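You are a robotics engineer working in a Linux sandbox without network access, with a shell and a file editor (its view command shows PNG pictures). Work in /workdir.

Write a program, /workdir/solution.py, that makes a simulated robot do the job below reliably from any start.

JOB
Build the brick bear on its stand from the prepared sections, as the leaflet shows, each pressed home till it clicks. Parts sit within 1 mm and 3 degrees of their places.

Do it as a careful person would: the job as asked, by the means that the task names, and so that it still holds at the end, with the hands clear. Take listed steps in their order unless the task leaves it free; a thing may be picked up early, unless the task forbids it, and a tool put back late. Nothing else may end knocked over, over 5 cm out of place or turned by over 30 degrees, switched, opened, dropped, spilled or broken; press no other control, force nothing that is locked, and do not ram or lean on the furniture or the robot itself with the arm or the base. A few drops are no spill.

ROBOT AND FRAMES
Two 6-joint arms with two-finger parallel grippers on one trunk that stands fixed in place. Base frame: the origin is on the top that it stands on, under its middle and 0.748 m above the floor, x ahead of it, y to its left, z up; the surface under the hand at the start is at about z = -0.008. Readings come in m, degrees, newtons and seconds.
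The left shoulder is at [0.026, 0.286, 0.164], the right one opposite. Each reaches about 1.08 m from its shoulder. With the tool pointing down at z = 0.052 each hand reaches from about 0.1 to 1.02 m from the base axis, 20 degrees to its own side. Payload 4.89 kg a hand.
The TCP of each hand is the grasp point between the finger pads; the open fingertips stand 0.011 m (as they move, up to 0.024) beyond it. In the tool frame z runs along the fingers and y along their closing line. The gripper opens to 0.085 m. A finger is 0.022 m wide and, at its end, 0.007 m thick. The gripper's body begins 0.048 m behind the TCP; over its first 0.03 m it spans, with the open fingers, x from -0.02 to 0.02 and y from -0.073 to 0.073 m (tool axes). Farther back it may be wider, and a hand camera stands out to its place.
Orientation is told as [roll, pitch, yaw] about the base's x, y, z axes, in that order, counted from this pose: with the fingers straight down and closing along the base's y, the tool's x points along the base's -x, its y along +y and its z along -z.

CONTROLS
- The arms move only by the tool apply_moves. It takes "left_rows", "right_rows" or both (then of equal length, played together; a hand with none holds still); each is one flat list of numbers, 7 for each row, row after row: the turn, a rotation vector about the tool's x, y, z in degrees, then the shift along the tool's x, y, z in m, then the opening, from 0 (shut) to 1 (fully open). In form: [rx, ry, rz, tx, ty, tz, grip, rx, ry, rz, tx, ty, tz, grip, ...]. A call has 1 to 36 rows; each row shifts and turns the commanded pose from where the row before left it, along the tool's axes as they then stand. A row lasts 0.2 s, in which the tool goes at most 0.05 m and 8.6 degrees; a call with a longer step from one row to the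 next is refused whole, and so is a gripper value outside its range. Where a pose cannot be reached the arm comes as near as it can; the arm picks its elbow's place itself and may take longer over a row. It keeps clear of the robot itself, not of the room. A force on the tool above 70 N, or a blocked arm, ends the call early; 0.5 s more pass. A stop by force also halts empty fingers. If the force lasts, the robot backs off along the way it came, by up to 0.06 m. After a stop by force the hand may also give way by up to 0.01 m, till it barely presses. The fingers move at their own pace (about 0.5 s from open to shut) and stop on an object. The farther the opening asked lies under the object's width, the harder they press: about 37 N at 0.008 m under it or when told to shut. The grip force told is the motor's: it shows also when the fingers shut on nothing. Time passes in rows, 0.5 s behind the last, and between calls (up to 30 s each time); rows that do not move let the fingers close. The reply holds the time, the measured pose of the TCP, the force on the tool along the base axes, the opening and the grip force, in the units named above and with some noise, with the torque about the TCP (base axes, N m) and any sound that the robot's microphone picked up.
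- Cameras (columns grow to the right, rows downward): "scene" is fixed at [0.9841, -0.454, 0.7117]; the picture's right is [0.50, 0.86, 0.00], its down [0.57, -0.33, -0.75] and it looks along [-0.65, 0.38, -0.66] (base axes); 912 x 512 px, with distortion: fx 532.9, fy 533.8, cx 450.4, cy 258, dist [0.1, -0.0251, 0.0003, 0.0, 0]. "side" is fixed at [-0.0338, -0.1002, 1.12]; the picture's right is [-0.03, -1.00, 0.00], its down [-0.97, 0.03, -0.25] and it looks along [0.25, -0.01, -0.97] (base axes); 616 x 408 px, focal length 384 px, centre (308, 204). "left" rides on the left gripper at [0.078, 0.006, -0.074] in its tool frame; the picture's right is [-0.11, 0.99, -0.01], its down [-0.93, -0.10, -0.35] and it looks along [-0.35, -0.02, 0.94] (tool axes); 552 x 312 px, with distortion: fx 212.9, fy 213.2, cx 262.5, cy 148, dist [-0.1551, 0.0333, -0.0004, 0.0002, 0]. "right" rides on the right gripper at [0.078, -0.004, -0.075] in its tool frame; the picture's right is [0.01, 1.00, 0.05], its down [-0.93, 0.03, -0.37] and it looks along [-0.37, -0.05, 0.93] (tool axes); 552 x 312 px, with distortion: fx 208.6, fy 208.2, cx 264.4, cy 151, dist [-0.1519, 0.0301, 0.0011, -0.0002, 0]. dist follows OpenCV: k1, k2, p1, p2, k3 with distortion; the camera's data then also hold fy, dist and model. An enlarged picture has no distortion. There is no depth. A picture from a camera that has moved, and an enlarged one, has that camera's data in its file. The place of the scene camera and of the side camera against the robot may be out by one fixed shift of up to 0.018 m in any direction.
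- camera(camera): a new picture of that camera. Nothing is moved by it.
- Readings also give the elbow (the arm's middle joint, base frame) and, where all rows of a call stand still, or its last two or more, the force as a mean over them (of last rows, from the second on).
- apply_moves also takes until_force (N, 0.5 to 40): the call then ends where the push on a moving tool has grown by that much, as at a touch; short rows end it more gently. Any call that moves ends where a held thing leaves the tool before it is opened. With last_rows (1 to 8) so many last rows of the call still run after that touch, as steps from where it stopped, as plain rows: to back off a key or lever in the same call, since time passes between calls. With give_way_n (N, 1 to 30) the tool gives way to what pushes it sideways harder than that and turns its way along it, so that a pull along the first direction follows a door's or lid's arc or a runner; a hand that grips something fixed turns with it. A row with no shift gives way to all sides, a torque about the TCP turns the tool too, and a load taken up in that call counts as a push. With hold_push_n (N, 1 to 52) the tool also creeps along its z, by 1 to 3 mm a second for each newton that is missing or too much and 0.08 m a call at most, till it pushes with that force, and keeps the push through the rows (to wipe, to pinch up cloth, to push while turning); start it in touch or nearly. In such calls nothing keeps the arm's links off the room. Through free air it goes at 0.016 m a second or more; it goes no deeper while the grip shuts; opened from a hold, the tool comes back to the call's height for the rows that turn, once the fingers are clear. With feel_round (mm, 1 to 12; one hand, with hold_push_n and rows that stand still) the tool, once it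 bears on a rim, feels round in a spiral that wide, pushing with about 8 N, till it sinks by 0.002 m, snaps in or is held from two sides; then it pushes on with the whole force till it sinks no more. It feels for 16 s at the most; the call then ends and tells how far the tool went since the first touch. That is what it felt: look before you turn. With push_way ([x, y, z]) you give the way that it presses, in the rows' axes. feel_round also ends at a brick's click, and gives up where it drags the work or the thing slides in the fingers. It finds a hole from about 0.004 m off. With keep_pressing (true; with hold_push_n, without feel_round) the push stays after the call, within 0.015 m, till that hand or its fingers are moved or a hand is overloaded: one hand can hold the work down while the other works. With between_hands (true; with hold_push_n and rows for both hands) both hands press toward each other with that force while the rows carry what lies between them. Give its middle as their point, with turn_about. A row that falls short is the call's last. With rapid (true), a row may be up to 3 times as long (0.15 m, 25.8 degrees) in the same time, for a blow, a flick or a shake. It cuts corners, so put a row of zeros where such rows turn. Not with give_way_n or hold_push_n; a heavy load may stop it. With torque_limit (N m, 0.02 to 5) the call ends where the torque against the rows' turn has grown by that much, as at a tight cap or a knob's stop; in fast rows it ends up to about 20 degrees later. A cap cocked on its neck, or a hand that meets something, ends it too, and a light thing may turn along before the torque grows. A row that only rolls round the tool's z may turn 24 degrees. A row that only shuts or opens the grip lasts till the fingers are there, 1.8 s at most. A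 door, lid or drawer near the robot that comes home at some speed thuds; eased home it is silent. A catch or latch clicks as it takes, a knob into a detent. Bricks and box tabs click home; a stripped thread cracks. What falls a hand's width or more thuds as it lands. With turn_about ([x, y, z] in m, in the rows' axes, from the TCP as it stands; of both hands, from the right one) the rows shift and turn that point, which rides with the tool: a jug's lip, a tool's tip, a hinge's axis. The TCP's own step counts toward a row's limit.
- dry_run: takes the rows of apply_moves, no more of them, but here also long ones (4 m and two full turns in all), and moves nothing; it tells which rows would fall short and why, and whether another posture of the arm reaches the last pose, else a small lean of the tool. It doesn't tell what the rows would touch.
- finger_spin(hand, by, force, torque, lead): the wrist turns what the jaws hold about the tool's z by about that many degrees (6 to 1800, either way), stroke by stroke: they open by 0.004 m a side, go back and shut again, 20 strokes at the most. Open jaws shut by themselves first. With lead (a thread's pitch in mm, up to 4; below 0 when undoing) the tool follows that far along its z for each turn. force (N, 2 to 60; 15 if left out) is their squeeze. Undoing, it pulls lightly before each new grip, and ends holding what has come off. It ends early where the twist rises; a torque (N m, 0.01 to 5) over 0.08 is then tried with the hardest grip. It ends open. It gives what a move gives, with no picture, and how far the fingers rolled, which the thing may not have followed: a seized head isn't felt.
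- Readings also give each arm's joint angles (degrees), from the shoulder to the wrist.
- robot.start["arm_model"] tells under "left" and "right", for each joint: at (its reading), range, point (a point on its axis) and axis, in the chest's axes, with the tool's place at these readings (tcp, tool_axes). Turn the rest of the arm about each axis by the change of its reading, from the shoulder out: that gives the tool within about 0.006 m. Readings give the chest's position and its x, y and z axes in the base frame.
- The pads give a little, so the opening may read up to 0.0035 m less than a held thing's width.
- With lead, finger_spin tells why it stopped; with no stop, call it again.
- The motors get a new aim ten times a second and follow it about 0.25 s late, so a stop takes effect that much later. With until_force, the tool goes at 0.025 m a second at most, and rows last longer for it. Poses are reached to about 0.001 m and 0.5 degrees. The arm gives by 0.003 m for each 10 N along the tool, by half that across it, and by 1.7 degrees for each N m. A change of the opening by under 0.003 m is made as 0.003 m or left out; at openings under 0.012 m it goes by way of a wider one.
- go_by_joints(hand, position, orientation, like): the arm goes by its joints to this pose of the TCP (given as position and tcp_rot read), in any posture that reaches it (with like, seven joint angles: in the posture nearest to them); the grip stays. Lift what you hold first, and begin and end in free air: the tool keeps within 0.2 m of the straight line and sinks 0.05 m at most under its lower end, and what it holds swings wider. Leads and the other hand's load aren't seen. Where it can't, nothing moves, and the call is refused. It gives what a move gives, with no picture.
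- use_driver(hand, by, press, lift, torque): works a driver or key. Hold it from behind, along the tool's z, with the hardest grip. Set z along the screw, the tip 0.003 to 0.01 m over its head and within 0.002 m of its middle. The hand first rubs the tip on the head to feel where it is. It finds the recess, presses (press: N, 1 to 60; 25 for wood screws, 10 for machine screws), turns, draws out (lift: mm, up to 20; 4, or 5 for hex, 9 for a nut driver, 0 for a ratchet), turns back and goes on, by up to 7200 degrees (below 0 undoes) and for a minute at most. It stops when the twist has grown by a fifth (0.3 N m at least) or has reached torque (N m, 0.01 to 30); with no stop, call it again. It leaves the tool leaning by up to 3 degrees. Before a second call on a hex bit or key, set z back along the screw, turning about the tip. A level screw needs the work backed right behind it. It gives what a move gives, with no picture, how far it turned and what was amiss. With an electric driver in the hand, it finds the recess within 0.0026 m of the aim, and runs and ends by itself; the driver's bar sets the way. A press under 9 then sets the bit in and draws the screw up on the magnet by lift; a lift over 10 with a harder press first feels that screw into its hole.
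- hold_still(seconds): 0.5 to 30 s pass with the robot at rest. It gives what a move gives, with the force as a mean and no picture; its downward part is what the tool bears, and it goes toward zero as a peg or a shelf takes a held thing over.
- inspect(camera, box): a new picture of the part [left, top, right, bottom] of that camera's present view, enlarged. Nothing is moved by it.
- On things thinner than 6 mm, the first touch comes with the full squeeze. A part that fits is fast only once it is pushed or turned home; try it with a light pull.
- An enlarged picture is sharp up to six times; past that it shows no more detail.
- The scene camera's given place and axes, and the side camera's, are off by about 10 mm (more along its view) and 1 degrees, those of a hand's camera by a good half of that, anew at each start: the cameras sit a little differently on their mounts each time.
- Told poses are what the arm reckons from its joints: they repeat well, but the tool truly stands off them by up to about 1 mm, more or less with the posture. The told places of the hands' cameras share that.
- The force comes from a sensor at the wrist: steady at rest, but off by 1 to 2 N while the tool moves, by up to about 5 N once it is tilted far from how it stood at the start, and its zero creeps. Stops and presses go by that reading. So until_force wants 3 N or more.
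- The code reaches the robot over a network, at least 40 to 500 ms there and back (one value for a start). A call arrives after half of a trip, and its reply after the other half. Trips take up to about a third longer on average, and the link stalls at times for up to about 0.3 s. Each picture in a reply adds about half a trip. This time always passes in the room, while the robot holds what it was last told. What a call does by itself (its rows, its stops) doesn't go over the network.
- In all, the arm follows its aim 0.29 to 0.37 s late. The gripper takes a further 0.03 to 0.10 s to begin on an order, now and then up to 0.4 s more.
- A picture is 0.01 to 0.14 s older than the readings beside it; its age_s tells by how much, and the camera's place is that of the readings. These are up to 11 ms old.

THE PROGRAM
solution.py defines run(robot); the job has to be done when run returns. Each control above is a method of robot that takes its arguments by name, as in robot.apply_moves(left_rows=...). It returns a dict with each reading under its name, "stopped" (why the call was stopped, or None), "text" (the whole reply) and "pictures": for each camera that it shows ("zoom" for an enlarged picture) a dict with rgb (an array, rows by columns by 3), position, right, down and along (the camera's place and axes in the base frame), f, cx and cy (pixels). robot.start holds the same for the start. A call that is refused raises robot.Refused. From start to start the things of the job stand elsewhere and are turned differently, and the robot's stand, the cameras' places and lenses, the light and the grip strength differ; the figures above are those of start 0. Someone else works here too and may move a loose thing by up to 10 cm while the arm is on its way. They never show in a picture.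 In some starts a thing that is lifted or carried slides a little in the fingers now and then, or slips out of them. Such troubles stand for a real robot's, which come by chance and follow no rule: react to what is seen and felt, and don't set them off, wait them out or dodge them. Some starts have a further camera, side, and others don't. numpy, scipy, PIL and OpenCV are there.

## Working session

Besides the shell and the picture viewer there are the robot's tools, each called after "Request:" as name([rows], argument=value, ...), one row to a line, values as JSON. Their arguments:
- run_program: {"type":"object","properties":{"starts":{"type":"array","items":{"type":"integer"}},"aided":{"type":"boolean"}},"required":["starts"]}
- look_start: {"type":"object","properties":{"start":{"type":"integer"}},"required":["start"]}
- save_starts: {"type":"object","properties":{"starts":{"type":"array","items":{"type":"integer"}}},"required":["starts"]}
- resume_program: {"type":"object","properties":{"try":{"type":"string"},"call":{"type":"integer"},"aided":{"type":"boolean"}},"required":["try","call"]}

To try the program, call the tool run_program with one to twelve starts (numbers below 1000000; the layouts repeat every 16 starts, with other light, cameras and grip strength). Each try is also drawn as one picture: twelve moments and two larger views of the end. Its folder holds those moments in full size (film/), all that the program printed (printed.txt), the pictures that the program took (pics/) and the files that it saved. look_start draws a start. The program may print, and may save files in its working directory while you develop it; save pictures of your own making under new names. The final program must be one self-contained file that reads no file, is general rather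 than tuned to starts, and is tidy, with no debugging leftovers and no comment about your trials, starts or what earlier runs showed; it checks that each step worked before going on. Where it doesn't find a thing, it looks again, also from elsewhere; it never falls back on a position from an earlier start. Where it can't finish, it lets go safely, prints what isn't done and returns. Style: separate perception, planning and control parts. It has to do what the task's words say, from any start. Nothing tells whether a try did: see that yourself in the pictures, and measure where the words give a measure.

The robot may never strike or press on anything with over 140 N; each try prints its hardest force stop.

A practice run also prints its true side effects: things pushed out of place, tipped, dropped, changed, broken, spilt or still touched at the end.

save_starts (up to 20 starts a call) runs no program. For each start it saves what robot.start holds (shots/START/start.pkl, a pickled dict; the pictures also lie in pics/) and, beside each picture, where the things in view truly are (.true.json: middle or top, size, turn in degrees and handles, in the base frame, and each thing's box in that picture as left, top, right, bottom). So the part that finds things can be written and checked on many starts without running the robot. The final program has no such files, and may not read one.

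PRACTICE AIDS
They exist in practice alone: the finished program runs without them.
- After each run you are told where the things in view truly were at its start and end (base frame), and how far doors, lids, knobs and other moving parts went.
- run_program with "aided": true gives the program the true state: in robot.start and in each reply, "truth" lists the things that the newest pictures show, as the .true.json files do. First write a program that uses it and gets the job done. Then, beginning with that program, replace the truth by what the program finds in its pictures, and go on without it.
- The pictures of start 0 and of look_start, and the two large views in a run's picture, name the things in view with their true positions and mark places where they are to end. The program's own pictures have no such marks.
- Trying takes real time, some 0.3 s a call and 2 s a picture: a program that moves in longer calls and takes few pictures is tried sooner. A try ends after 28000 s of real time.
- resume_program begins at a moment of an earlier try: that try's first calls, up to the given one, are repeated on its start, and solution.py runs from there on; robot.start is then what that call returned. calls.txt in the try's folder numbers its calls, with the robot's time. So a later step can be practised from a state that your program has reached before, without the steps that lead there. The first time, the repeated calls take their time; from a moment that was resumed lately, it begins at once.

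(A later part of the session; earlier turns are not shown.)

View /workdir/pics/m_side0.png

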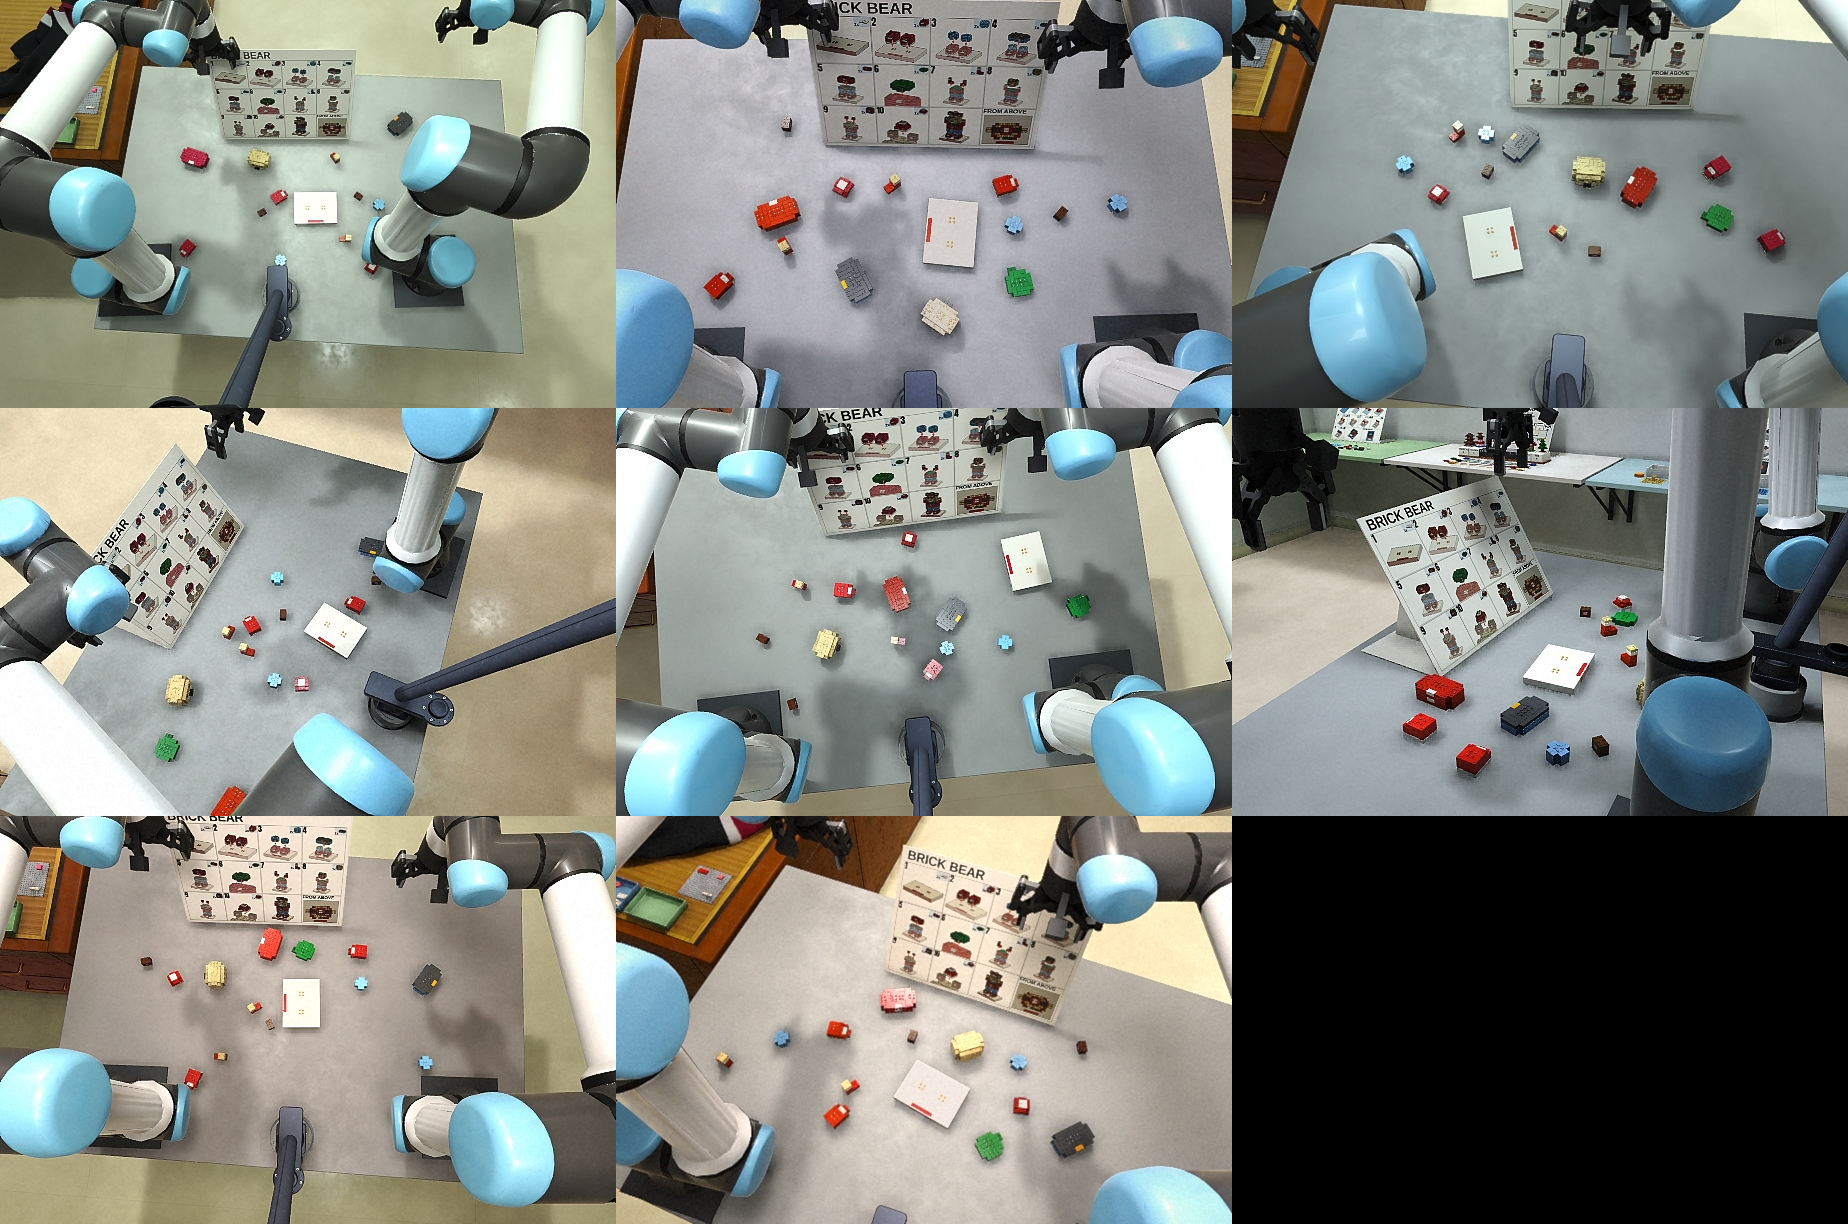

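View /workdir/pics/m_scene1.png

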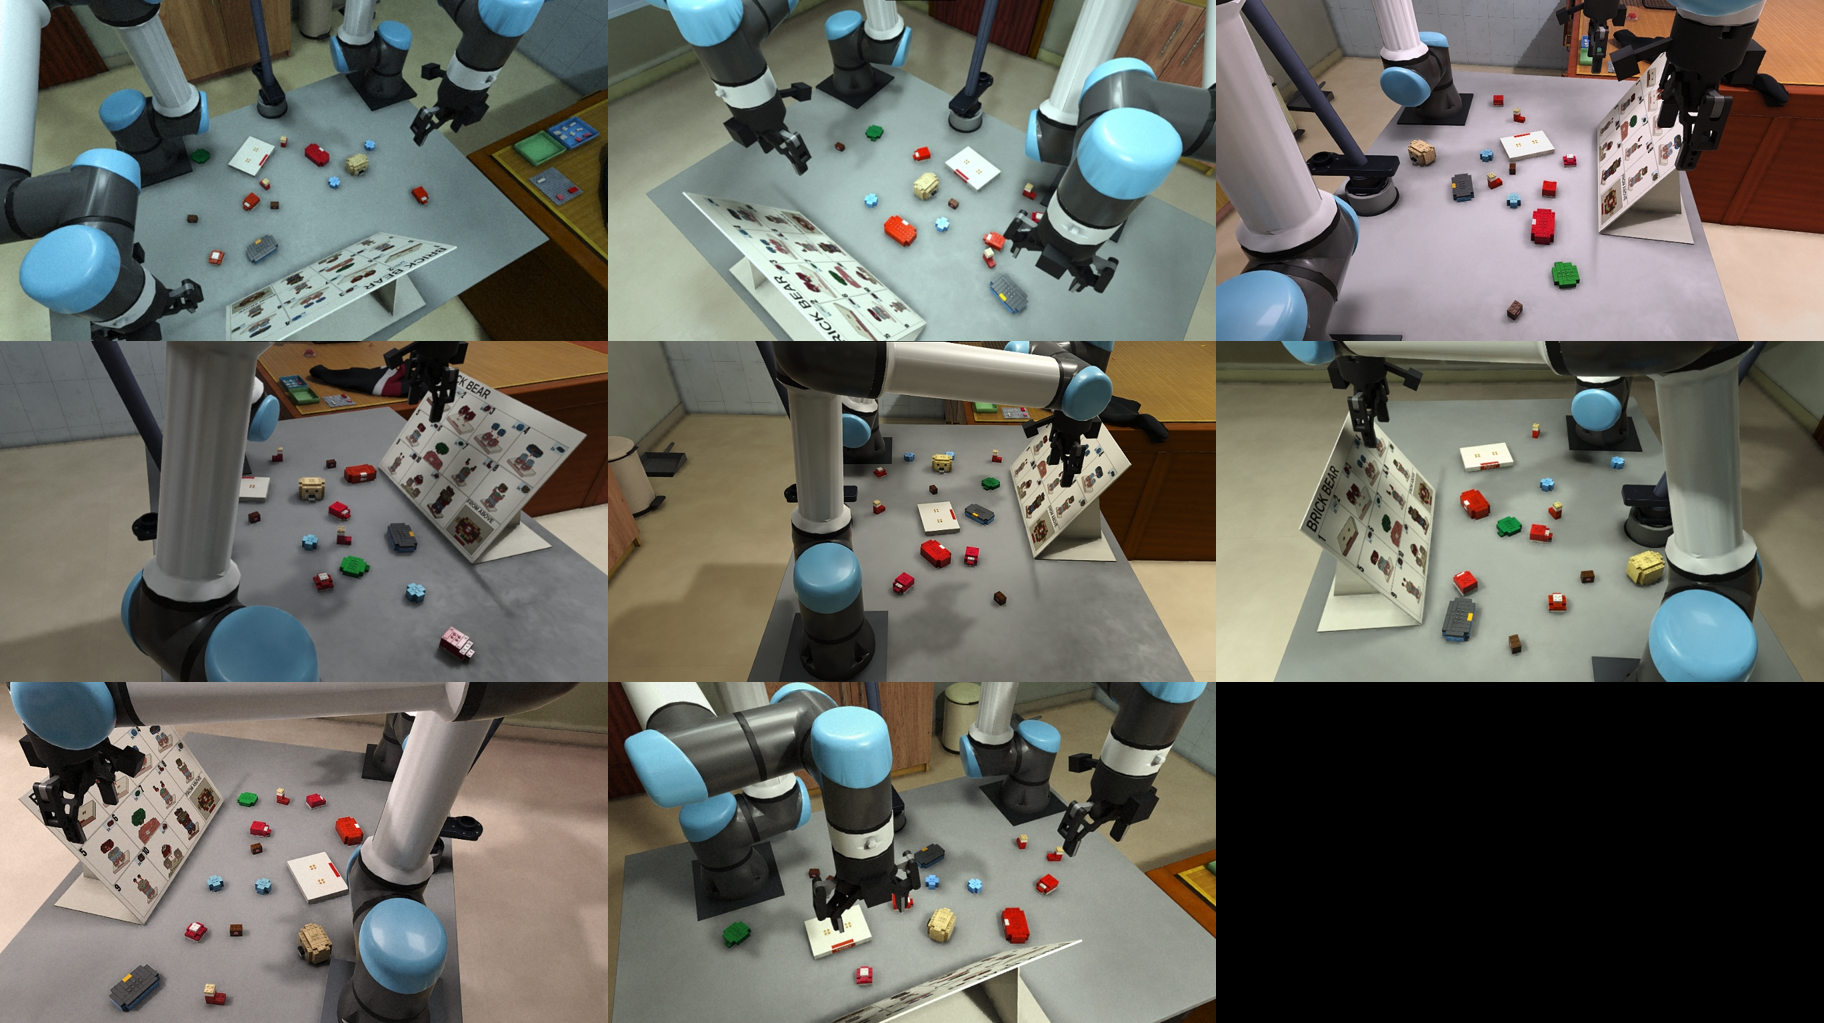

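```bash
cd /workdir; cat > solution.py <<'E'
import numpy as np, pickle
from scipy.spatial.transform import Rotation as Rot
from PIL import Image
R0=np.diag([-1.,1,-1])
def pose(r,h):
    return np.array(r[h+'_position']), Rot.from_euler('xyz',r[h+'_tcp_rot'],degrees=True).as_matrix()@R0
def move(robot,r,h,p,R,g=1):
    p0,Ra=pose(r,h)
    rv=Rot.from_matrix(Ra.T@R).as_rotvec()
    n=int(max(np.linalg.norm(p-p0)/0.045,np.degrees(np.linalg.norm(rv))/8))+1
    rows=[];Rc=Ra
    for i in range(n):
        rows+=list(np.degrees(rv/n))+list(Rc.T@(p-p0)/n)+[g]
        Rc=Rc@Rot.from_rotvec(rv/n).as_matrix()
    return robot.apply_moves(**{h+'_rows':[float(x) for x in rows]})
def run(robot):
    r=robot.start
    print(r.get('truth'))
    print([a for a in dir(robot)])
    r=move(robot,r,'left',np.array([0.4,0.35,0.33]),R0)
    print(r['text'],list(r['pictures']))
    r=move(robot,r,'right',np.array([0.35,-0.2,0.33]),R0)
    r=move(robot,r,'right',np.array([0.40,-0.025,0.27]),Rot.from_euler('y',-30,degrees=True).as_matrix()@R0)
    print(r['text'],list(r['pictures']))
    r=robot.camera(camera='right')
    print(r['text'],list(r['pictures']))
    print(r.get('truth'))
    c=r['pictures']['right']
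    def proj(P):
        d=np.array(P)-c['position']; x=d@c['right']/(d@c['along']); y=d@c['down']/(d@c['along'])
        r2=x*x+y*y; k=1+c['dist'][0]*r2+c['dist'][1]*r2*r2
        return c['cx']+c['f']*x*k, c['cy']+c['f']*y*k
    u,v=proj([0.574,-0.025,0.118])
    for j in range(3):
      for i in range(4):
        b=[u-160+80*i-10,v-80+60*j-10,u-160+80*i+90,v-80+60*j+70]
        z=robot.inspect(camera='right',box=[int(x) for x in b])
        print(z['text'][-400:],{k:(v.shape if k=='rgb' else v) for k,v in z['pictures']['zoom'].items()},b)
E
```

```text
(no output)
```

Request:
run_program(starts=[0], aided=true)

```text
start 0: the program ran to its end; ended at 10 s after 16 calls; force stops 0; side effects: none; picture: runs/002_start0/film.png
truly, at the start (base frame, m): weighted stand middle [0.253, -0.107, 0.001], turned -91.0 degrees; brick bear boot middle [0.292, -0.001, 0.005], turned 31.0 degrees; brick bear boot middle [0.141, 0.273, 0.005], turned -129.0 degrees; brick bear leg middle [0.099, -0.002, 0.002], turned -150.0 degrees; brick bear leg middle [0.256, -0.298, 0.002], turned -48.0 degrees; brick bear hip piece middle [0.52, -0.386, 0.002], turned 130.0 degrees; brick bear chest piece middle [0.425, 0.262, 0.005], turned -111.0 degrees; brick bear scarf middle [0.186, -0.328, -0.001], turned -162.0 degrees; brick bear arm middle [0.156, -0.191, 0.011], turned -95.0 degrees; brick bear arm middle [0.412, -0.174, 0.011], turned -149.0 degrees; brick bear head middle [0.406, 0.061, 0.015], turned -105.0 degrees; brick bear ear middle [0.244, 0.053, 0.001], turned 119.0 degrees; brick bear ear middle [0.285, -0.238, 0.001], turned -129.0 degrees; brick bear hat middle [0.072, -0.263, 0.005], turned -34.0 degrees; leaflet middle [0.574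, -0.025, 0.118], turned -92.0 degrees
truly, at the end (base frame, m): weighted stand middle [0.253, -0.107, 0.001], turned -91.0 degrees; brick bear boot middle [0.292, -0.001, 0.005], turned 31.0 degrees; brick bear boot middle [0.141, 0.273, 0.005], turned -129.0 degrees; brick bear leg middle [0.099, -0.002, 0.002], turned -150.0 degrees; brick bear leg middle [0.256, -0.298, 0.002], turned -48.0 degrees; brick bear hip piece middle [0.52, -0.386, 0.002], turned 130.0 degrees; brick bear chest piece middle [0.425, 0.262, 0.005], turned -111.0 degrees; brick bear scarf middle [0.186, -0.328, -0.001], turned -162.0 degrees; brick bear arm middle [0.156, -0.191, 0.011], turned -95.0 degrees; brick bear arm middle [0.412, -0.174, 0.011], turned -149.0 degrees; brick bear head middle [0.406, 0.061, 0.015], turned -105.0 degrees; brick bear ear middle [0.244, 0.053, 0.001], turned 119.0 degrees; brick bear ear middle [0.285, -0.238, 0.001], turned -129.0 degrees; brick bear hat middle [0.072, -0.263, 0.005], turned -34.0 degrees; leaflet middle [0.574, -0.025, 0.118], turned -92.0 degrees
([ 0.2943, -0.0279,  0.2972]), 'right': array([ 0.0168,  0.9983, -0.0561]), 'down': array([0.6185, 0.0337, 0.785 ]), 'along': array([ 0.7856, -0.0479, -0.6169]), 'f': 776.4, 'cx': 77.0, 'cy': 39.1, 'age_s': 0.048, 'rgb': (315, 552, 3)} [np.float64(265.6044618293788), np.float64(141.4439717642402), np.float64(365.6044618293788), np.float64(221.4439717642402)]
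3.40 times; it has an f, cx and cy of its own {'position': array([ 0.2943, -0.0279,  0.2972]), 'right': array([ 0.0169,  0.9983, -0.0561]), 'down': array([0.6185, 0.0336, 0.785 ]), 'along': array([ 0.7856, -0.0479, -0.6169]), 'f': 710.0, 'cx': -219.6, 'cy': 39.5, 'age_s': 0.028, 'rgb': (315, 552, 3)} [np.float64(345.6044618293788), np.float64(141.4439717642402), np.float64(445.6044618293788), np.float64(221.4439717642402)]
3.11 times; it has an f, cx and cy of its own {'position': array([ 0.2943, -0.0279,  0.2972]), 'right': array([ 0.0168,  0.9983, -0.0561]), 'down': array([0.6186, 0.0337, 0.785 ]), 'along': array([ 0.7856, -0.0479, -0.6169]), 'f': 648.0, 'cx': 660.2, 'cy': -158.8, 'age_s': 0.022, 'rgb': (315, 552, 3)} [np.float64(105.6044618293788), np.float64(201.4439717642402), np.float64(205.6044618293788), np.float64(281.4439717642402)]
3.45 times; it has an f, cx and cy of its own {'position': array([ 0.2943, -0.0279,  0.2972]), 'right': array([ 0.0168,  0.9983, -0.0561]), 'down': array([0.6185, 0.0337, 0.785 ]), 'along': array([ 0.7856, -0.0479, -0.6169]), 'f': 719.7, 'cx': 387.2, 'cy': -174.6, 'age_s': 0.035, 'rgb': (315, 552, 3)} [np.float64(185.6044618293788), np.float64(201.4439717642402), np.float64(285.6044618293788), np.float64(281.4439717642402)]
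3.36 times; it has an f, cx and cy of its own {'position': array([ 0.2943, -0.0279,  0.2972]), 'right': array([ 0.0169,  0.9983, -0.0561]), 'down': array([0.6186, 0.0336, 0.785 ]), 'along': array([ 0.7856, -0.0479, -0.6169]), 'f': 701.2, 'cx': 87.5, 'cy': -169.8, 'age_s': 0.052, 'rgb': (315, 552, 3)} [np.float64(265.6044618293788), np.float64(201.4439717642402), np.float64(365.6044618293788), np.float64(281.4439717642402)]
3.02 times; it has an f, cx and cy of its own {'position': array([ 0.2943, -0.0279,  0.2972]), 'right': array([ 0.0168,  0.9983, -0.0561]), 'down': array([0.6186, 0.0337, 0.785 ]), 'along': array([ 0.7856, -0.0479, -0.6169]), 'f': 629.8, 'cx': -177.0, 'cy': -156.2, 'age_s': 0.036, 'rgb': (315, 552, 3)} [np.float64(345.6044618293788), np.float64(201.4439717642402), np.float64(445.6044618293788), np.float64(281.4439717642402)]
```

Request:
look_start(start=1)

```text
time: 0.0
left_position: [0.5896, 0.1817, 0.271]
left_tcp_rot: [0.0, -0.1, 0.0]
left_ft_force: [0.0, 0.0, 0.0]
left_ft_torque: [0.0, 0.0, 0.0]
left_gripper_width: 0.0852
left_grip_force: 0.1
left_joint angles: [10.9, 10.7, 0.0, 89.4, 100.2, 90.0, 10.9]
left_elbow: [0.1359, 0.3981, 0.5821]
right_position: [0.5006, -0.2533, 0.3203]
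right_tcp_rot: [0.1, 0.0, 0.0]
right_ft_force: [0.0, 0.0, 0.0]
right_ft_torque: [0.0, 0.0, 0.0]
right_gripper_width: 0.0852
right_grip_force: 0.1
right_joint angles: [4.2, -5.4, 0.0, 99.0, 93.7, 89.9, 4.2]
right_elbow: [0.02, -0.416, 0.587]
chest position: [0.0002, -0.0001, 0.1641]
chest axes: [[1.0, 0.0, 0.0], [0.0, 1.0, 0.0], [0.0, 0.0, 1.0]]
pictures: runs/003_start1/pics/000_scene.png, runs/003_start1/pics/000_right.png, runs/003_start1/pics/000_left.png, runs/003_start1/pics/000_side.png
```

```bash
cd /workdir; ls -R runs/002_start0 | head -80; head -c 7000 runs/002_start0/printed.txt | cut -c1-1500; cat runs/002_start0/calls.txt | cut -c1-200
```

```text
runs/002_start0:
calls.txt
film
film.png
pics
printed.txt
solution.py

runs/002_start0/film:
00_0s.png
01_0s.png
02_0s.png
03_7s.png
04_7s.png
05_7s.png
06_7s.png
07_7s.png
08_7s.png
09_10s.png
10_10s.png
11_10s.png

runs/002_start0/pics:
000_left.json
000_left.png
000_right.json
000_right.png
000_scene.json
000_scene.png
000_side.json
000_side.png
005_right.json
005_right.png
006_zoom.json
006_zoom.png
007_zoom.json
007_zoom.png
008_zoom.json
008_zoom.png
009_zoom.json
009_zoom.png
010_zoom.json
010_zoom.png
011_zoom.json
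011_zoom.png
012_zoom.json
012_zoom.png
013_zoom.json
013_zoom.png
014_zoom.json
014_zoom.png
015_zoom.json
015_zoom.png
016_zoom.json
016_zoom.png
017_zoom.json
017_zoom.png
[{'name': 'weighted stand', 'centre': [0.253, -0.107, 0.001], 'size': [0.128, 0.096, 0.018], 'yaw': -91.0, 'tilt': 0, 'foot_top_z': [-0.008, 0.009]}, {'name': 'brick bear boot', 'centre': [0.292, -0.001, 0.005], 'size': [0.032, 0.048, 0.027], 'yaw': 31.0, 'tilt': 0, 'foot_top_z': [-0.008, 0.019]}, {'name': 'brick bear boot', 'centre': [0.141, 0.273, 0.005], 'size': [0.032, 0.048, 0.027], 'yaw': -129.0, 'tilt': 0, 'foot_top_z': [-0.008, 0.019]}, {'name': 'brick bear leg', 'centre': [0.099, -0.002, 0.002], 'size': [0.032, 0.032, 0.021], 'yaw': -150.0, 'tilt': 0, 'foot_top_z': [-0.008, 0.013]}, {'name': 'brick bear leg', 'centre': [0.256, -0.298, 0.002], 'size': [0.032, 0.032, 0.021], 'yaw': -48.0, 'tilt': 0, 'foot_top_z': [-0.008, 0.013]}, {'name': 'brick bear hip piece', 'centre': [0.52, -0.386, 0.002], 'size': [0.08, 0.048, 0.021], 'yaw': 130.0, 'tilt': 0, 'foot_top_z': [-0.008, 0.013]}, {'name': 'brick bear chest piece', 'centre': [0.425, 0.262, 0.005], 'size': [0.08, 0.048, 0.027], 'yaw': -111.0, 'tilt': 0, 'foot_top_z': [-0.008, 0.019]}, {'name': 'brick bear scarf', 'centre': [0.186, -0.328, -0.001], 'size': [0.048, 0.056, 0.014], 'yaw': -162.0, 'tilt': 0, 'foot_top_z': [-0.008, 0.006]}, {'name': 'brick bear arm', 'centre': [0.156, -0.191, 0.011], 'size': [0.032, 0.016, 0.038], 'yaw': -95.0, 'tilt': 0, 'foot_top_z': [-0.008, 0.03]}, {'name': 'brick bear arm', 'centre': [0.412, -0.174, 0.011], 'size': [0.032, 0.016, 0.038], 'yaw': -149.0, 'tilt': 0, 'foot_top_z': [-0.008, 0
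['Refused', '__class__', '__copy__', '__deepcopy__', '__delattr__', '__dict__', '__dir__', '__doc__', '__eq__', '__firstlineno__', '__format__', '__ge__', '__getattr__', '__getattribute__', '__getstate__', '__gt__', '__hash__', '__init__', '__init_subclass__', '__le__', '__lt__', '__module__', '__ne__', '__new__', '__reduce__', '__reduce_ex__', '__repr__', '__setattr__', '__sizeof__', '__static_attributes__', '__str__', '__subclasshook__', '__weakref__', '_answer', '_n', 'start']
time: 2.2
left_position: [0.3994, 0.35, 0.3297]
left_tcp_rot: [-0.2, -0.2, -0.1]
left_ft_force: [0.2, -0.2, 0.2]
left_ft_torque: [0.04, 0.03, -0.02]
left_gripper_width: 0.0853
left_grip_force: 0.0
left_joint angles: [-11.2, -24.0, 0.0, 111.2, 87.4, 89.8, -11.3]
left_elbow: [-0.1079, 0.379, 0.552]
right_position: [0.6236, -0.4879, 0.2745]
right_tcp_rot: [0.0, 0.0, 0.0]
right_ft_force: [0.2, 0.1, 0.2]
right_ft_torque: [-0.03, 0.05, -0.01]
right_gripper_width: 0.0853
right_grip_force: 0.1
right_joint angles: [-20.5, 8.8, 0.0, 91.1, 100.0, 90.0, -20.5]
right_elbow: [0.123, -0.4361, 0.5841]
left joints allow a turn about the tool's z of: [160.0, -180.0]
chest position: [-0.0001, -0.0, 0.1641]
chest axes: [[1.0, 0.0001, 0.0], [-0.0001, 1.0, 0.0], [0.0, 0.0, 1.0]] []
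time: 6.8
left_position: [0.3997, 0.35, 0.3298]
left_tcp_rot: [0.0, 0.0, -0.1]
left_ft_force: [0.2, 0.0, 0.1]
left_ft_torque: [0.01, 0.03, -0.01]
left_gripper_width: 0.0853
left_grip_force: 0.0
left_joint angles: [-11.1, -23.8, 0.0, 111.0, 87.2, 90.0, -11.1]
left_elbow: [-0.1069, 0.3801, 0.5529]
right_position: [0.3994, -0.0247, 0.2701]
right_tcp_rot: [-0.3, -29.8, 0.1]
right_ft_force: [-1.1, 0.8, -0.2]
right_ft_torque: [-0.08, -0.19, -0.07]
right_gripper_width: 0.0853
right_grip_force: 0.1
right_joint angles: [43.8, -3.2, 0.0, 115.1, 134.2, 110.3, 39.8]
right_elbow: [0.038, -0.431, 0.5881]
right joints allow a turn about the tool's z of: [130.0, -210.0]
chest position: [-0.0001, -0.0, 0.1641]
chest axes: [[1.0, 0.0001, 0.0], [-0.0001, 1.0, 0.0], [0.0, 0.0, 1.0]] []
taken ['right']
[{'name': 'weighted stand', 'centre': [0.253, -0.107, 0.001], 'size': [0.128, 0.096, 0.018], 'yaw': -91.0, 'tilt': 0, 'foot_top_z': [-0.008, 0.009]}, {'name': 'brick bear boot', 'centre': [0.292, -0.001, 0.005], 'size': [0.032, 0.048, 0.027], 'yaw': 31.0, 'tilt': 0, 'foot_top_z': [-0.008, 0.019]}, {'name': 'brick bear boot', 'centre': [0.141, 0.273, 0.005], 'size': [0.032, 0.048, 0.027], 'yaw': -129.0, 'tilt': 0, 'foot_top_z': [-0.008, 0.019]}, {'name': 'brick bear leg', 'centre': [0.099, -0.002, 0.002], 'size': [0.032, 0.032, 0.021], 'yaw': -150.0, 'tilt': 0, 'foot_top_z': [-0.008, 0.013]}, {'name': 'brick bear leg', 'centre': [0.256, -0.298, 0.002], 'size': [0.032, 0.032, 0.021], 'yaw': -48.0, 'tilt': 0, 'foot_top_z': [-0.008, 0.013]}, {'name': 'brick bear hip piece', 'centre': [0.52, -0.386, 0.002], 'size': [0.08, 0.048, 0.021], 'yaw': 130.0, 'tilt': 0, 'foot_top_z': [-0.008, 0.013]}, {'name': 'brick bear chest piece', 'centre': [0.425, 0.262, 0.005], 'size': [0.08, 0.048, 0.027], 'yaw': -111.0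, 'tilt': 0, 'foot_top_z': [-0.008, 0.019]}, {'name': 'brick bear scarf', 'centre': [0.186, -0.328, -0.001], 'size': [0.048, 0.056, 0.014], 'yaw': -162.0, 'tilt': 0, 'foot_top_z': [-0.008, 0.006]}, {'name': 'brick bear arm', 'centre': [0.156, -0.191, 0.011], 'size': [0.032, 0.016, 0.038], 'yaw': -95.0, 'tilt': 0, 'foot_top_z': [-0.008, 0.03]}, {'name': 'brick bear arm', 'centre': [0.412, -0.174, 0.011], 'size': [0.032, 0.016, 0.038], 'yaw': -149.0, 'tilt': 0, 'foot_top_z': [-0.008, 0
3.50 times; it has an f, cx and cy of its own {'position': array([ 0.2944, -0.0278,  0.2971]), 'right': array([ 0.0167,  0.9983, -0.0563]), 'down': array([0.6185, 0.0339, 0.785 ]), 'along': array([ 0.7856, -0.0479, -0.6169]), 'f': 729.6, 'cx': 694.6, 'cy': 276.5, 'age_s': 0.033, 'rgb': (315, 552, 3)} [np.float64(105.6044618293788), np.float64(81.44397176424019), np.float64(205.6044618293788), np.float64(161.4439717642402)]
3.77 times; it has an f, cx and 
1 2.2 s apply_moves
2 5.0 s apply_moves
3 6.8 s apply_moves
4 7.0 s camera
5 7.2 s inspect
6 7.5 s inspect
7 7.8 s inspect
8 8.1 s inspect
9 8.3 s inspect
10 8.6 s inspect
11 8.8 s inspect
12 9.1 s inspect
13 9.3 s inspect
14 9.6 s inspect
15 9.9 s inspect
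16 10.1 s inspect
```

View /workdir/runs/002_start0/film.png

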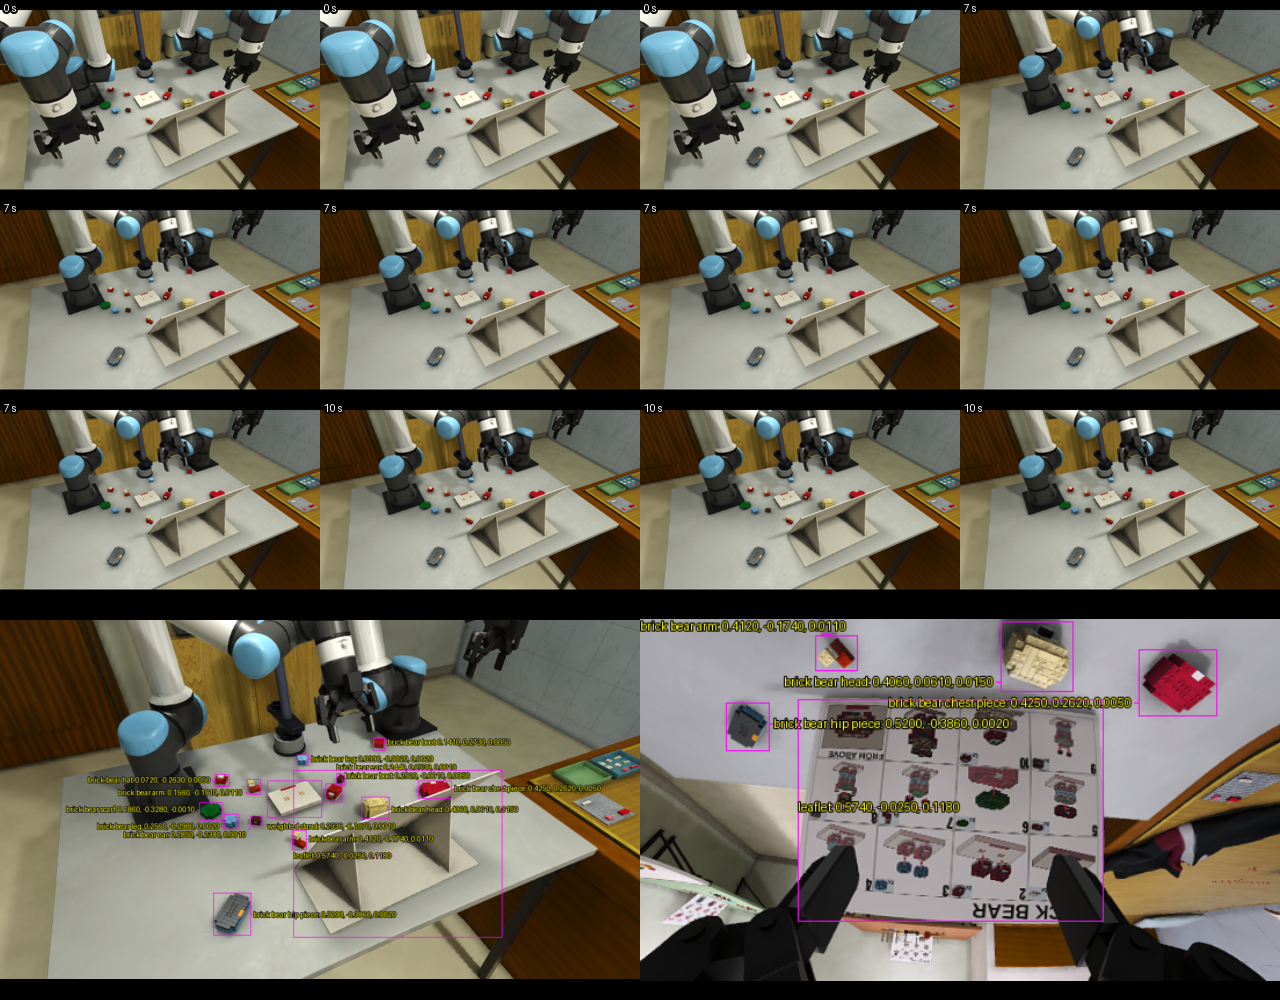

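```bash
cd /workdir; python3 -c "
from PIL import Image
M=Image.new('RGB',(552*4,315*3))
for i in range(12):
    M.paste(Image.open(f'runs/002_start0/pics/{6+i:03d}_zoom.png'),((i%4)*552,(i//4)*315))
M.rotate(180).save('pics/leaf.png')
"
```

```text
(no output)
```

View /workdir/pics/leaf.png

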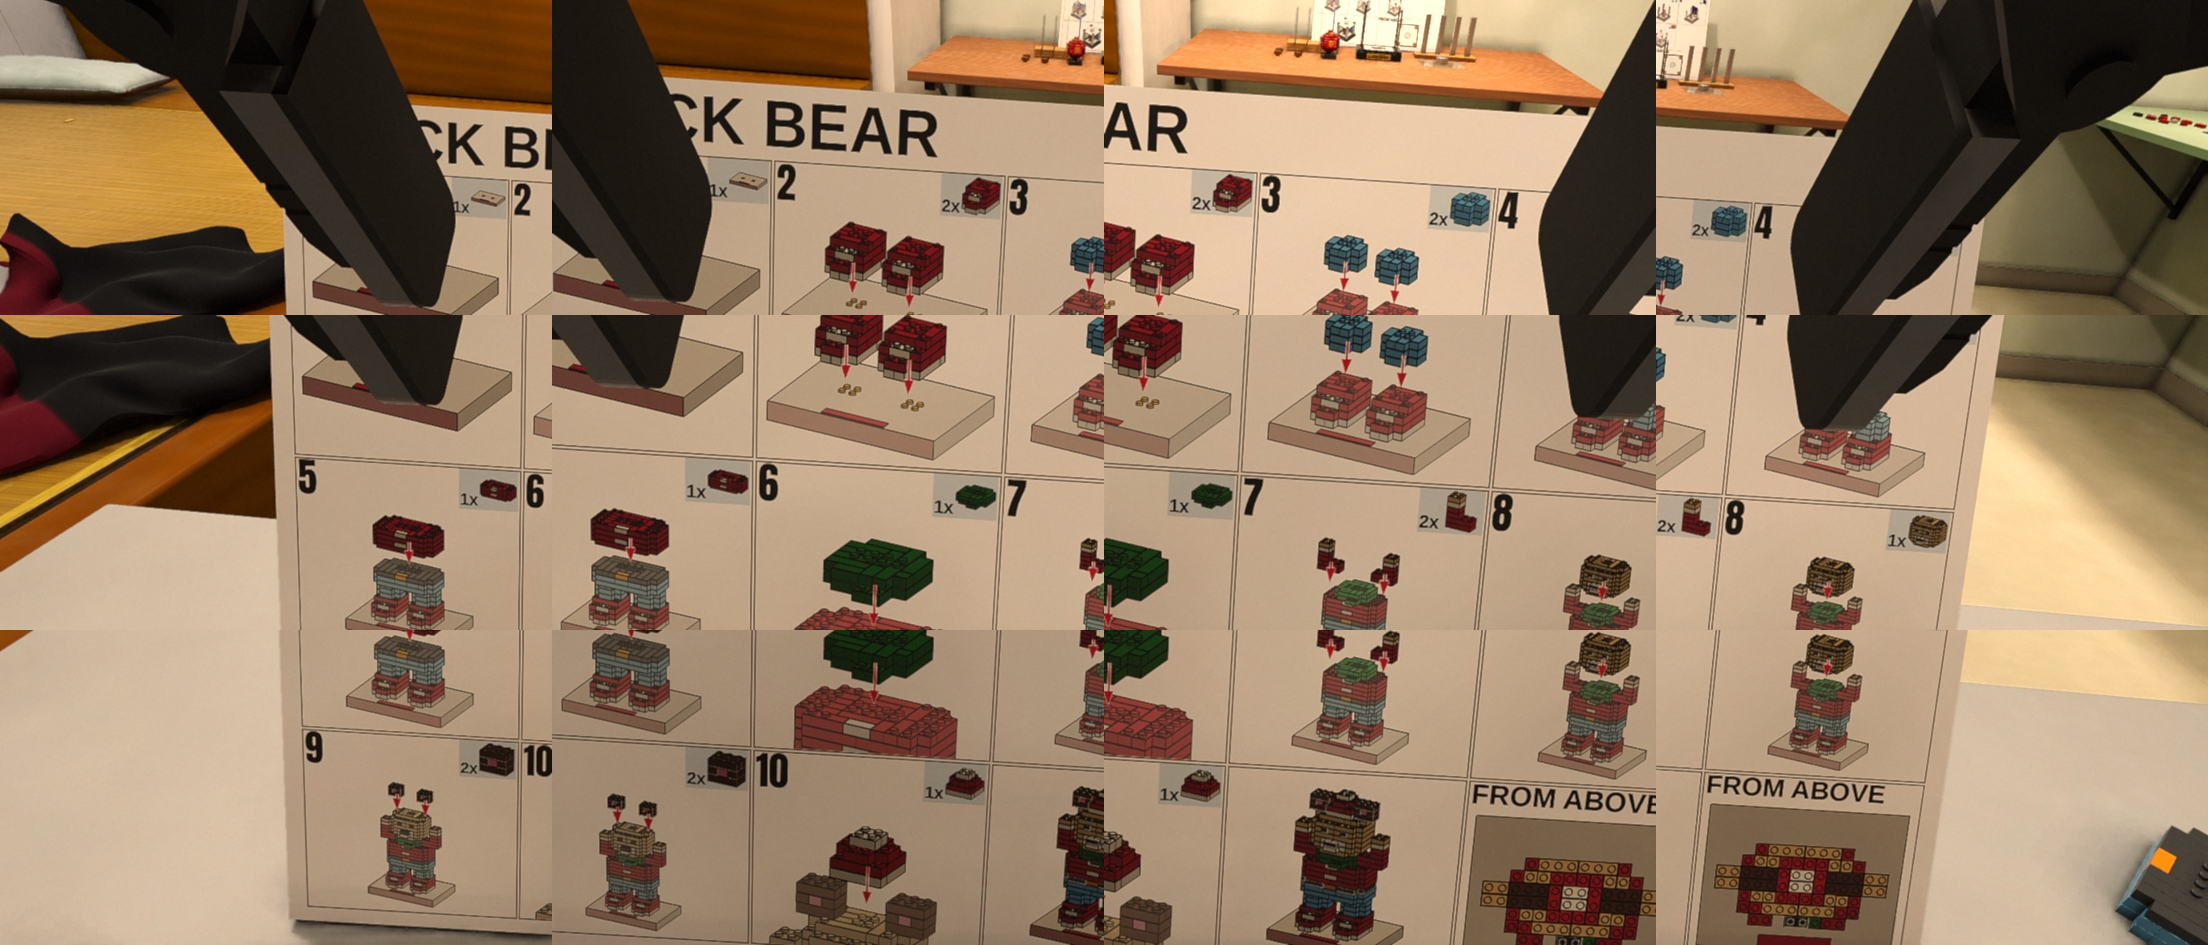

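```bash
cd /workdir; grep -vE "==|scene|right|left|side" t1.txt | awk '{print $(NF-2)}' | sort | uniq -c; mkdir -p dev; cat > dev/base0.py <<'E'
import numpy as np, pickle, time
from scipy.spatial.transform import Rotation as Rot
R0=np.diag([-1.,1,-1])
def rz(a): return Rot.from_euler('z',a,degrees=True).as_matrix()
def ry(a): return Rot.from_euler('y',a,degrees=True).as_matrix()
def pose(r,h):
    return np.array(r[h+'_position']), Rot.from_euler('xyz',r[h+'_tcp_rot'],degrees=True).as_matrix()@R0
class Arm:
    def __init__(s,robot,h):
        s.robot=robot;s.h=h;s.r=robot.start;s.p,s.R=pose(s.r,h);s.g=1
        c=s.c=robot.start['pictures'][h]
        s.cR=s.R.T@np.array([c['right'],c['down'],c['along']]).T; s.cp=s.R.T@(c['position']-s.p)
    def rows(s,p,R,g,step=0.045,still=0):
        rv=Rot.from_matrix(s.R.T@R).as_rotvec()
        n=int(max(np.linalg.norm(p-s.p)/step,np.degrees(np.linalg.norm(rv))/8))+1
        rows=[];Rc=s.R
        for i in range(n):
            rows+=list(np.degrees(rv/n))+list(Rc.T@(p-s.p)/n)+[g]
            Rc=Rc@Rot.from_rotvec(rv/n).as_matrix()
        rows+=([0]*6+[g])*still
        return [float(x) for x in rows]
    def move(s,p,R=None,g=None,step=0.045,still=0,**kw):
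        p=np.array(p,float); R=s.R if R is None else R
        s.g=s.g if g is None else g
        s.r=s.robot.apply_moves(**{s.h+'_rows':s.rows(p,R,s.g,step,still)},**kw)
        s.p,s.R=p,R
        q,Q=pose(s.r,s.h)
        if s.r['stopped'] or kw or np.linalg.norm(q-p)>0.004:
            print('STOP',s.r['stopped'],np.round(q-p,4)); s.p,s.R=q,Q
        return s.r
    def zoom(s,P,z):
        c=s.c; d=(s.R@s.cR).T@(np.array(P)-s.p-s.R@s.cp); x,y=d[:2]/d[2]
        r2=x*x+y*y; k=1+c['dist'][0]*r2+c['dist'][1]*r2*r2
        u,v=c['cx']+c['f']*x*k, c['cy']+c['fy']*y*k
        return s.robot.inspect(camera=s.h,box=[float(t) for t in (u-276/z,v-156/z,u+276/z,v+156/z)])
    def aim(s,P,R,dist):
        return np.array(P)-R@(s.cp+dist*s.cR[:,2])
E
cat dev/base0.py > solution.py; cat >> solution.py <<'E'
def run(robot):
    L,Rr=Arm(robot,'left'),Arm(robot,'right')
    T={t['name']:t for t in robot.start['truth']}
    lf=T['leaflet']; Rl=rz(lf['yaw']); c=np.array(lf['centre']); w,d,h=lf['size']
    L.move([0.4,0.5,0.35],R0)
    Rr.move([0.35,-0.2,0.35],R0)
    R=rz(lf['yaw']+90)@ry(-30)@R0
    for j,b in enumerate(np.linspace(-0.42,0.3,6)):
        for i in (range(4) if j%2==0 else range(3,-1,-1)):
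            P=c+Rl@np.array([(i-1.5)*0.24*w,b*d,b*h])
            r=Rr.move(Rr.aim(P,R,0.2),R,still=2)
            print(np.round(pose(r,'right')[0]-Rr.p,4))
            Rr.zoom(P,4.6)
E
```

```text
    240 0
```

Request:
run_program(starts=[1], aided=true)

```text
start 1: the program ran to its end; ended at 77 s after 50 calls; force stops 0; side effects: none; picture: runs/004_start1/film.png
truly, at the start (base frame, m): weighted stand middle [0.325, -0.065, 0.006], turned 173.0 degrees; brick bear boot middle [0.239, 0.37, 0.011], turned 47.0 degrees; brick bear boot middle [0.418, -0.179, 0.011], turned 16.0 degrees; brick bear leg middle [0.336, -0.188, 0.008], turned -116.0 degrees; brick bear leg middle [0.373, -0.393, 0.008], turned 119.0 degrees; brick bear hip piece middle [0.239, 0.12, 0.008], turned -153.0 degrees; brick bear chest piece middle [0.373, 0.27, 0.011], turned 109.0 degrees; brick bear scarf middle [0.229, -0.189, 0.004], turned 98.0 degrees; brick bear arm middle [0.424, 0.046, 0.016], turned -54.0 degrees; brick bear arm middle [0.31, 0.254, 0.016], turned -148.0 degrees; brick bear head middle [0.168, -0.04, 0.02], turned 54.0 degrees; brick bear ear middle [0.564, 0.261, 0.007], turned 174.0 degrees; brick bear ear middle [0.356, -0.281, 0.007], turned 137.0 degrees; brick bear hat middle [0.424, 0.143, 0.01], turned -30.0 degrees; leaflet middle [0.604, -0.033, 0.132], turned -93.0 degrees
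truly, at the end (base frame, m): weighted stand middle [0.325, -0.065, 0.006], turned 173.0 degrees; brick bear boot middle [0.239, 0.37, 0.011], turned 47.0 degrees; brick bear boot middle [0.418, -0.179, 0.011], turned 16.0 degrees; brick bear leg middle [0.336, -0.188, 0.008], turned -116.0 degrees; brick bear leg middle [0.373, -0.393, 0.008], turned 119.0 degrees; brick bear hip piece middle [0.239, 0.12, 0.008], turned -153.0 degrees; brick bear chest piece middle [0.373, 0.27, 0.011], turned 109.0 degrees; brick bear scarf middle [0.229, -0.189, 0.004], turned 98.0 degrees; brick bear arm middle [0.424, 0.046, 0.016], turned -54.0 degrees; brick bear arm middle [0.31, 0.254, 0.016], turned -148.0 degrees; brick bear head middle [0.168, -0.04, 0.02], turned 54.0 degrees; brick bear ear middle [0.564, 0.261, 0.007], turned 174.0 degrees; brick bear ear middle [0.356, -0.281, 0.007], turned 137.0 degrees; brick bear hat middle [0.424, 0.143, 0.01], turned -30.0 degrees; leaflet middle [0.604, -0.033, 0.132], turned -93.0 degrees
[-0.0004 -0.0003 -0.0004]
[-0.0003 -0.0007 -0.0002]
[-0.0003 -0.0003  0.0003]
[ 0.0002 -0.      0.    ]
[-0.0005 -0.0007  0.0003]
[-0.0002 -0.0004  0.0005]
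[-0.0006 -0.0002  0.    ]
[-0.0002 -0.0004 -0.0001]
[-0.0003 -0.0005  0.0002]
[ 0.0001 -0.0001  0.0002]
[-0.0004 -0.0007  0.0001]
[-0.0006 -0.0005  0.0002]
[-0.0006 -0.0005  0.0008]
[-0.001  -0.0003  0.0004]
[-0.0004 -0.0001  0.0002]
[-0.0004  0.0002 -0.0002]
[-0.0005 -0.0006 -0.    ]
[-0.0008 -0.0001  0.0004]
[-0.0011 -0.0002  0.0004]
[-0.0006 -0.0001  0.0003]
[-0.001   0.      0.0004]
[-0.0013  0.0001  0.0001]
[-0.0006  0.     -0.    ]
[-0.0005 -0.0001  0.0003]
```

```bash
cd /workdir; cat runs/004_start1/printed.txt | head -30; ls runs
```

```text
[-0.0004 -0.0003 -0.0004]
[-0.0003 -0.0007 -0.0002]
[-0.0003 -0.0003  0.0003]
[ 0.0002 -0.      0.    ]
[-0.0005 -0.0007  0.0003]
[-0.0002 -0.0004  0.0005]
[-0.0006 -0.0002  0.    ]
[-0.0002 -0.0004 -0.0001]
[-0.0003 -0.0005  0.0002]
[ 0.0001 -0.0001  0.0002]
[-0.0004 -0.0007  0.0001]
[-0.0006 -0.0005  0.0002]
[-0.0006 -0.0005  0.0008]
[-0.001  -0.0003  0.0004]
[-0.0004 -0.0001  0.0002]
[-0.0004  0.0002 -0.0002]
[-0.0005 -0.0006 -0.    ]
[-0.0008 -0.0001  0.0004]
[-0.0011 -0.0002  0.0004]
[-0.0006 -0.0001  0.0003]
[-0.001   0.      0.0004]
[-0.0013  0.0001  0.0001]
[-0.0006  0.     -0.    ]
[-0.0005 -0.0001  0.0003]
002_start0
003_start1
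004_start1
```

```bash
cd /workdir; cat > dev/m.py <<'E'
import sys,glob
from PIL import Image, ImageDraw
def montage(files,cols,out,rot=0,size=None,crop=None):
    ims=[Image.open(f).convert('RGB') for f in files]
    if crop: ims=[i.crop(crop) for i in ims]
    w,h=size or ims[0].size
    M=Image.new('RGB',(w*cols,h*((len(ims)+cols-1)//cols)))
    for i,(im,f) in enumerate(zip(ims,files)):
        im=im.rotate(rot).resize((w,h),Image.LANCZOS); ImageDraw.Draw(im).text((3,3),f.split('/')[-1][:-4],fill=(0,255,255))
        M.paste(im,((i%cols)*w,(i//cols)*h))
    M.save(out)
if __name__=='__main__':
    montage(sys.argv[3:],int(sys.argv[2]),sys.argv[1])
E
python3 -c "
import sys,glob; sys.path.insert(0,'dev')
from m import *
f=sorted(glob.glob('runs/004_start1/pics/*zoom.png'))
rows=[f[4*j:4*j+4][::(1 if j%2==0 else -1)] for j in range(6)][::-1]
montage(sum(rows[:3],[]),4,'pics/l1.png',180)
montage(sum(rows[3:],[]),4,'pics/l2.png',180)
"
```

```text
(no output)
```

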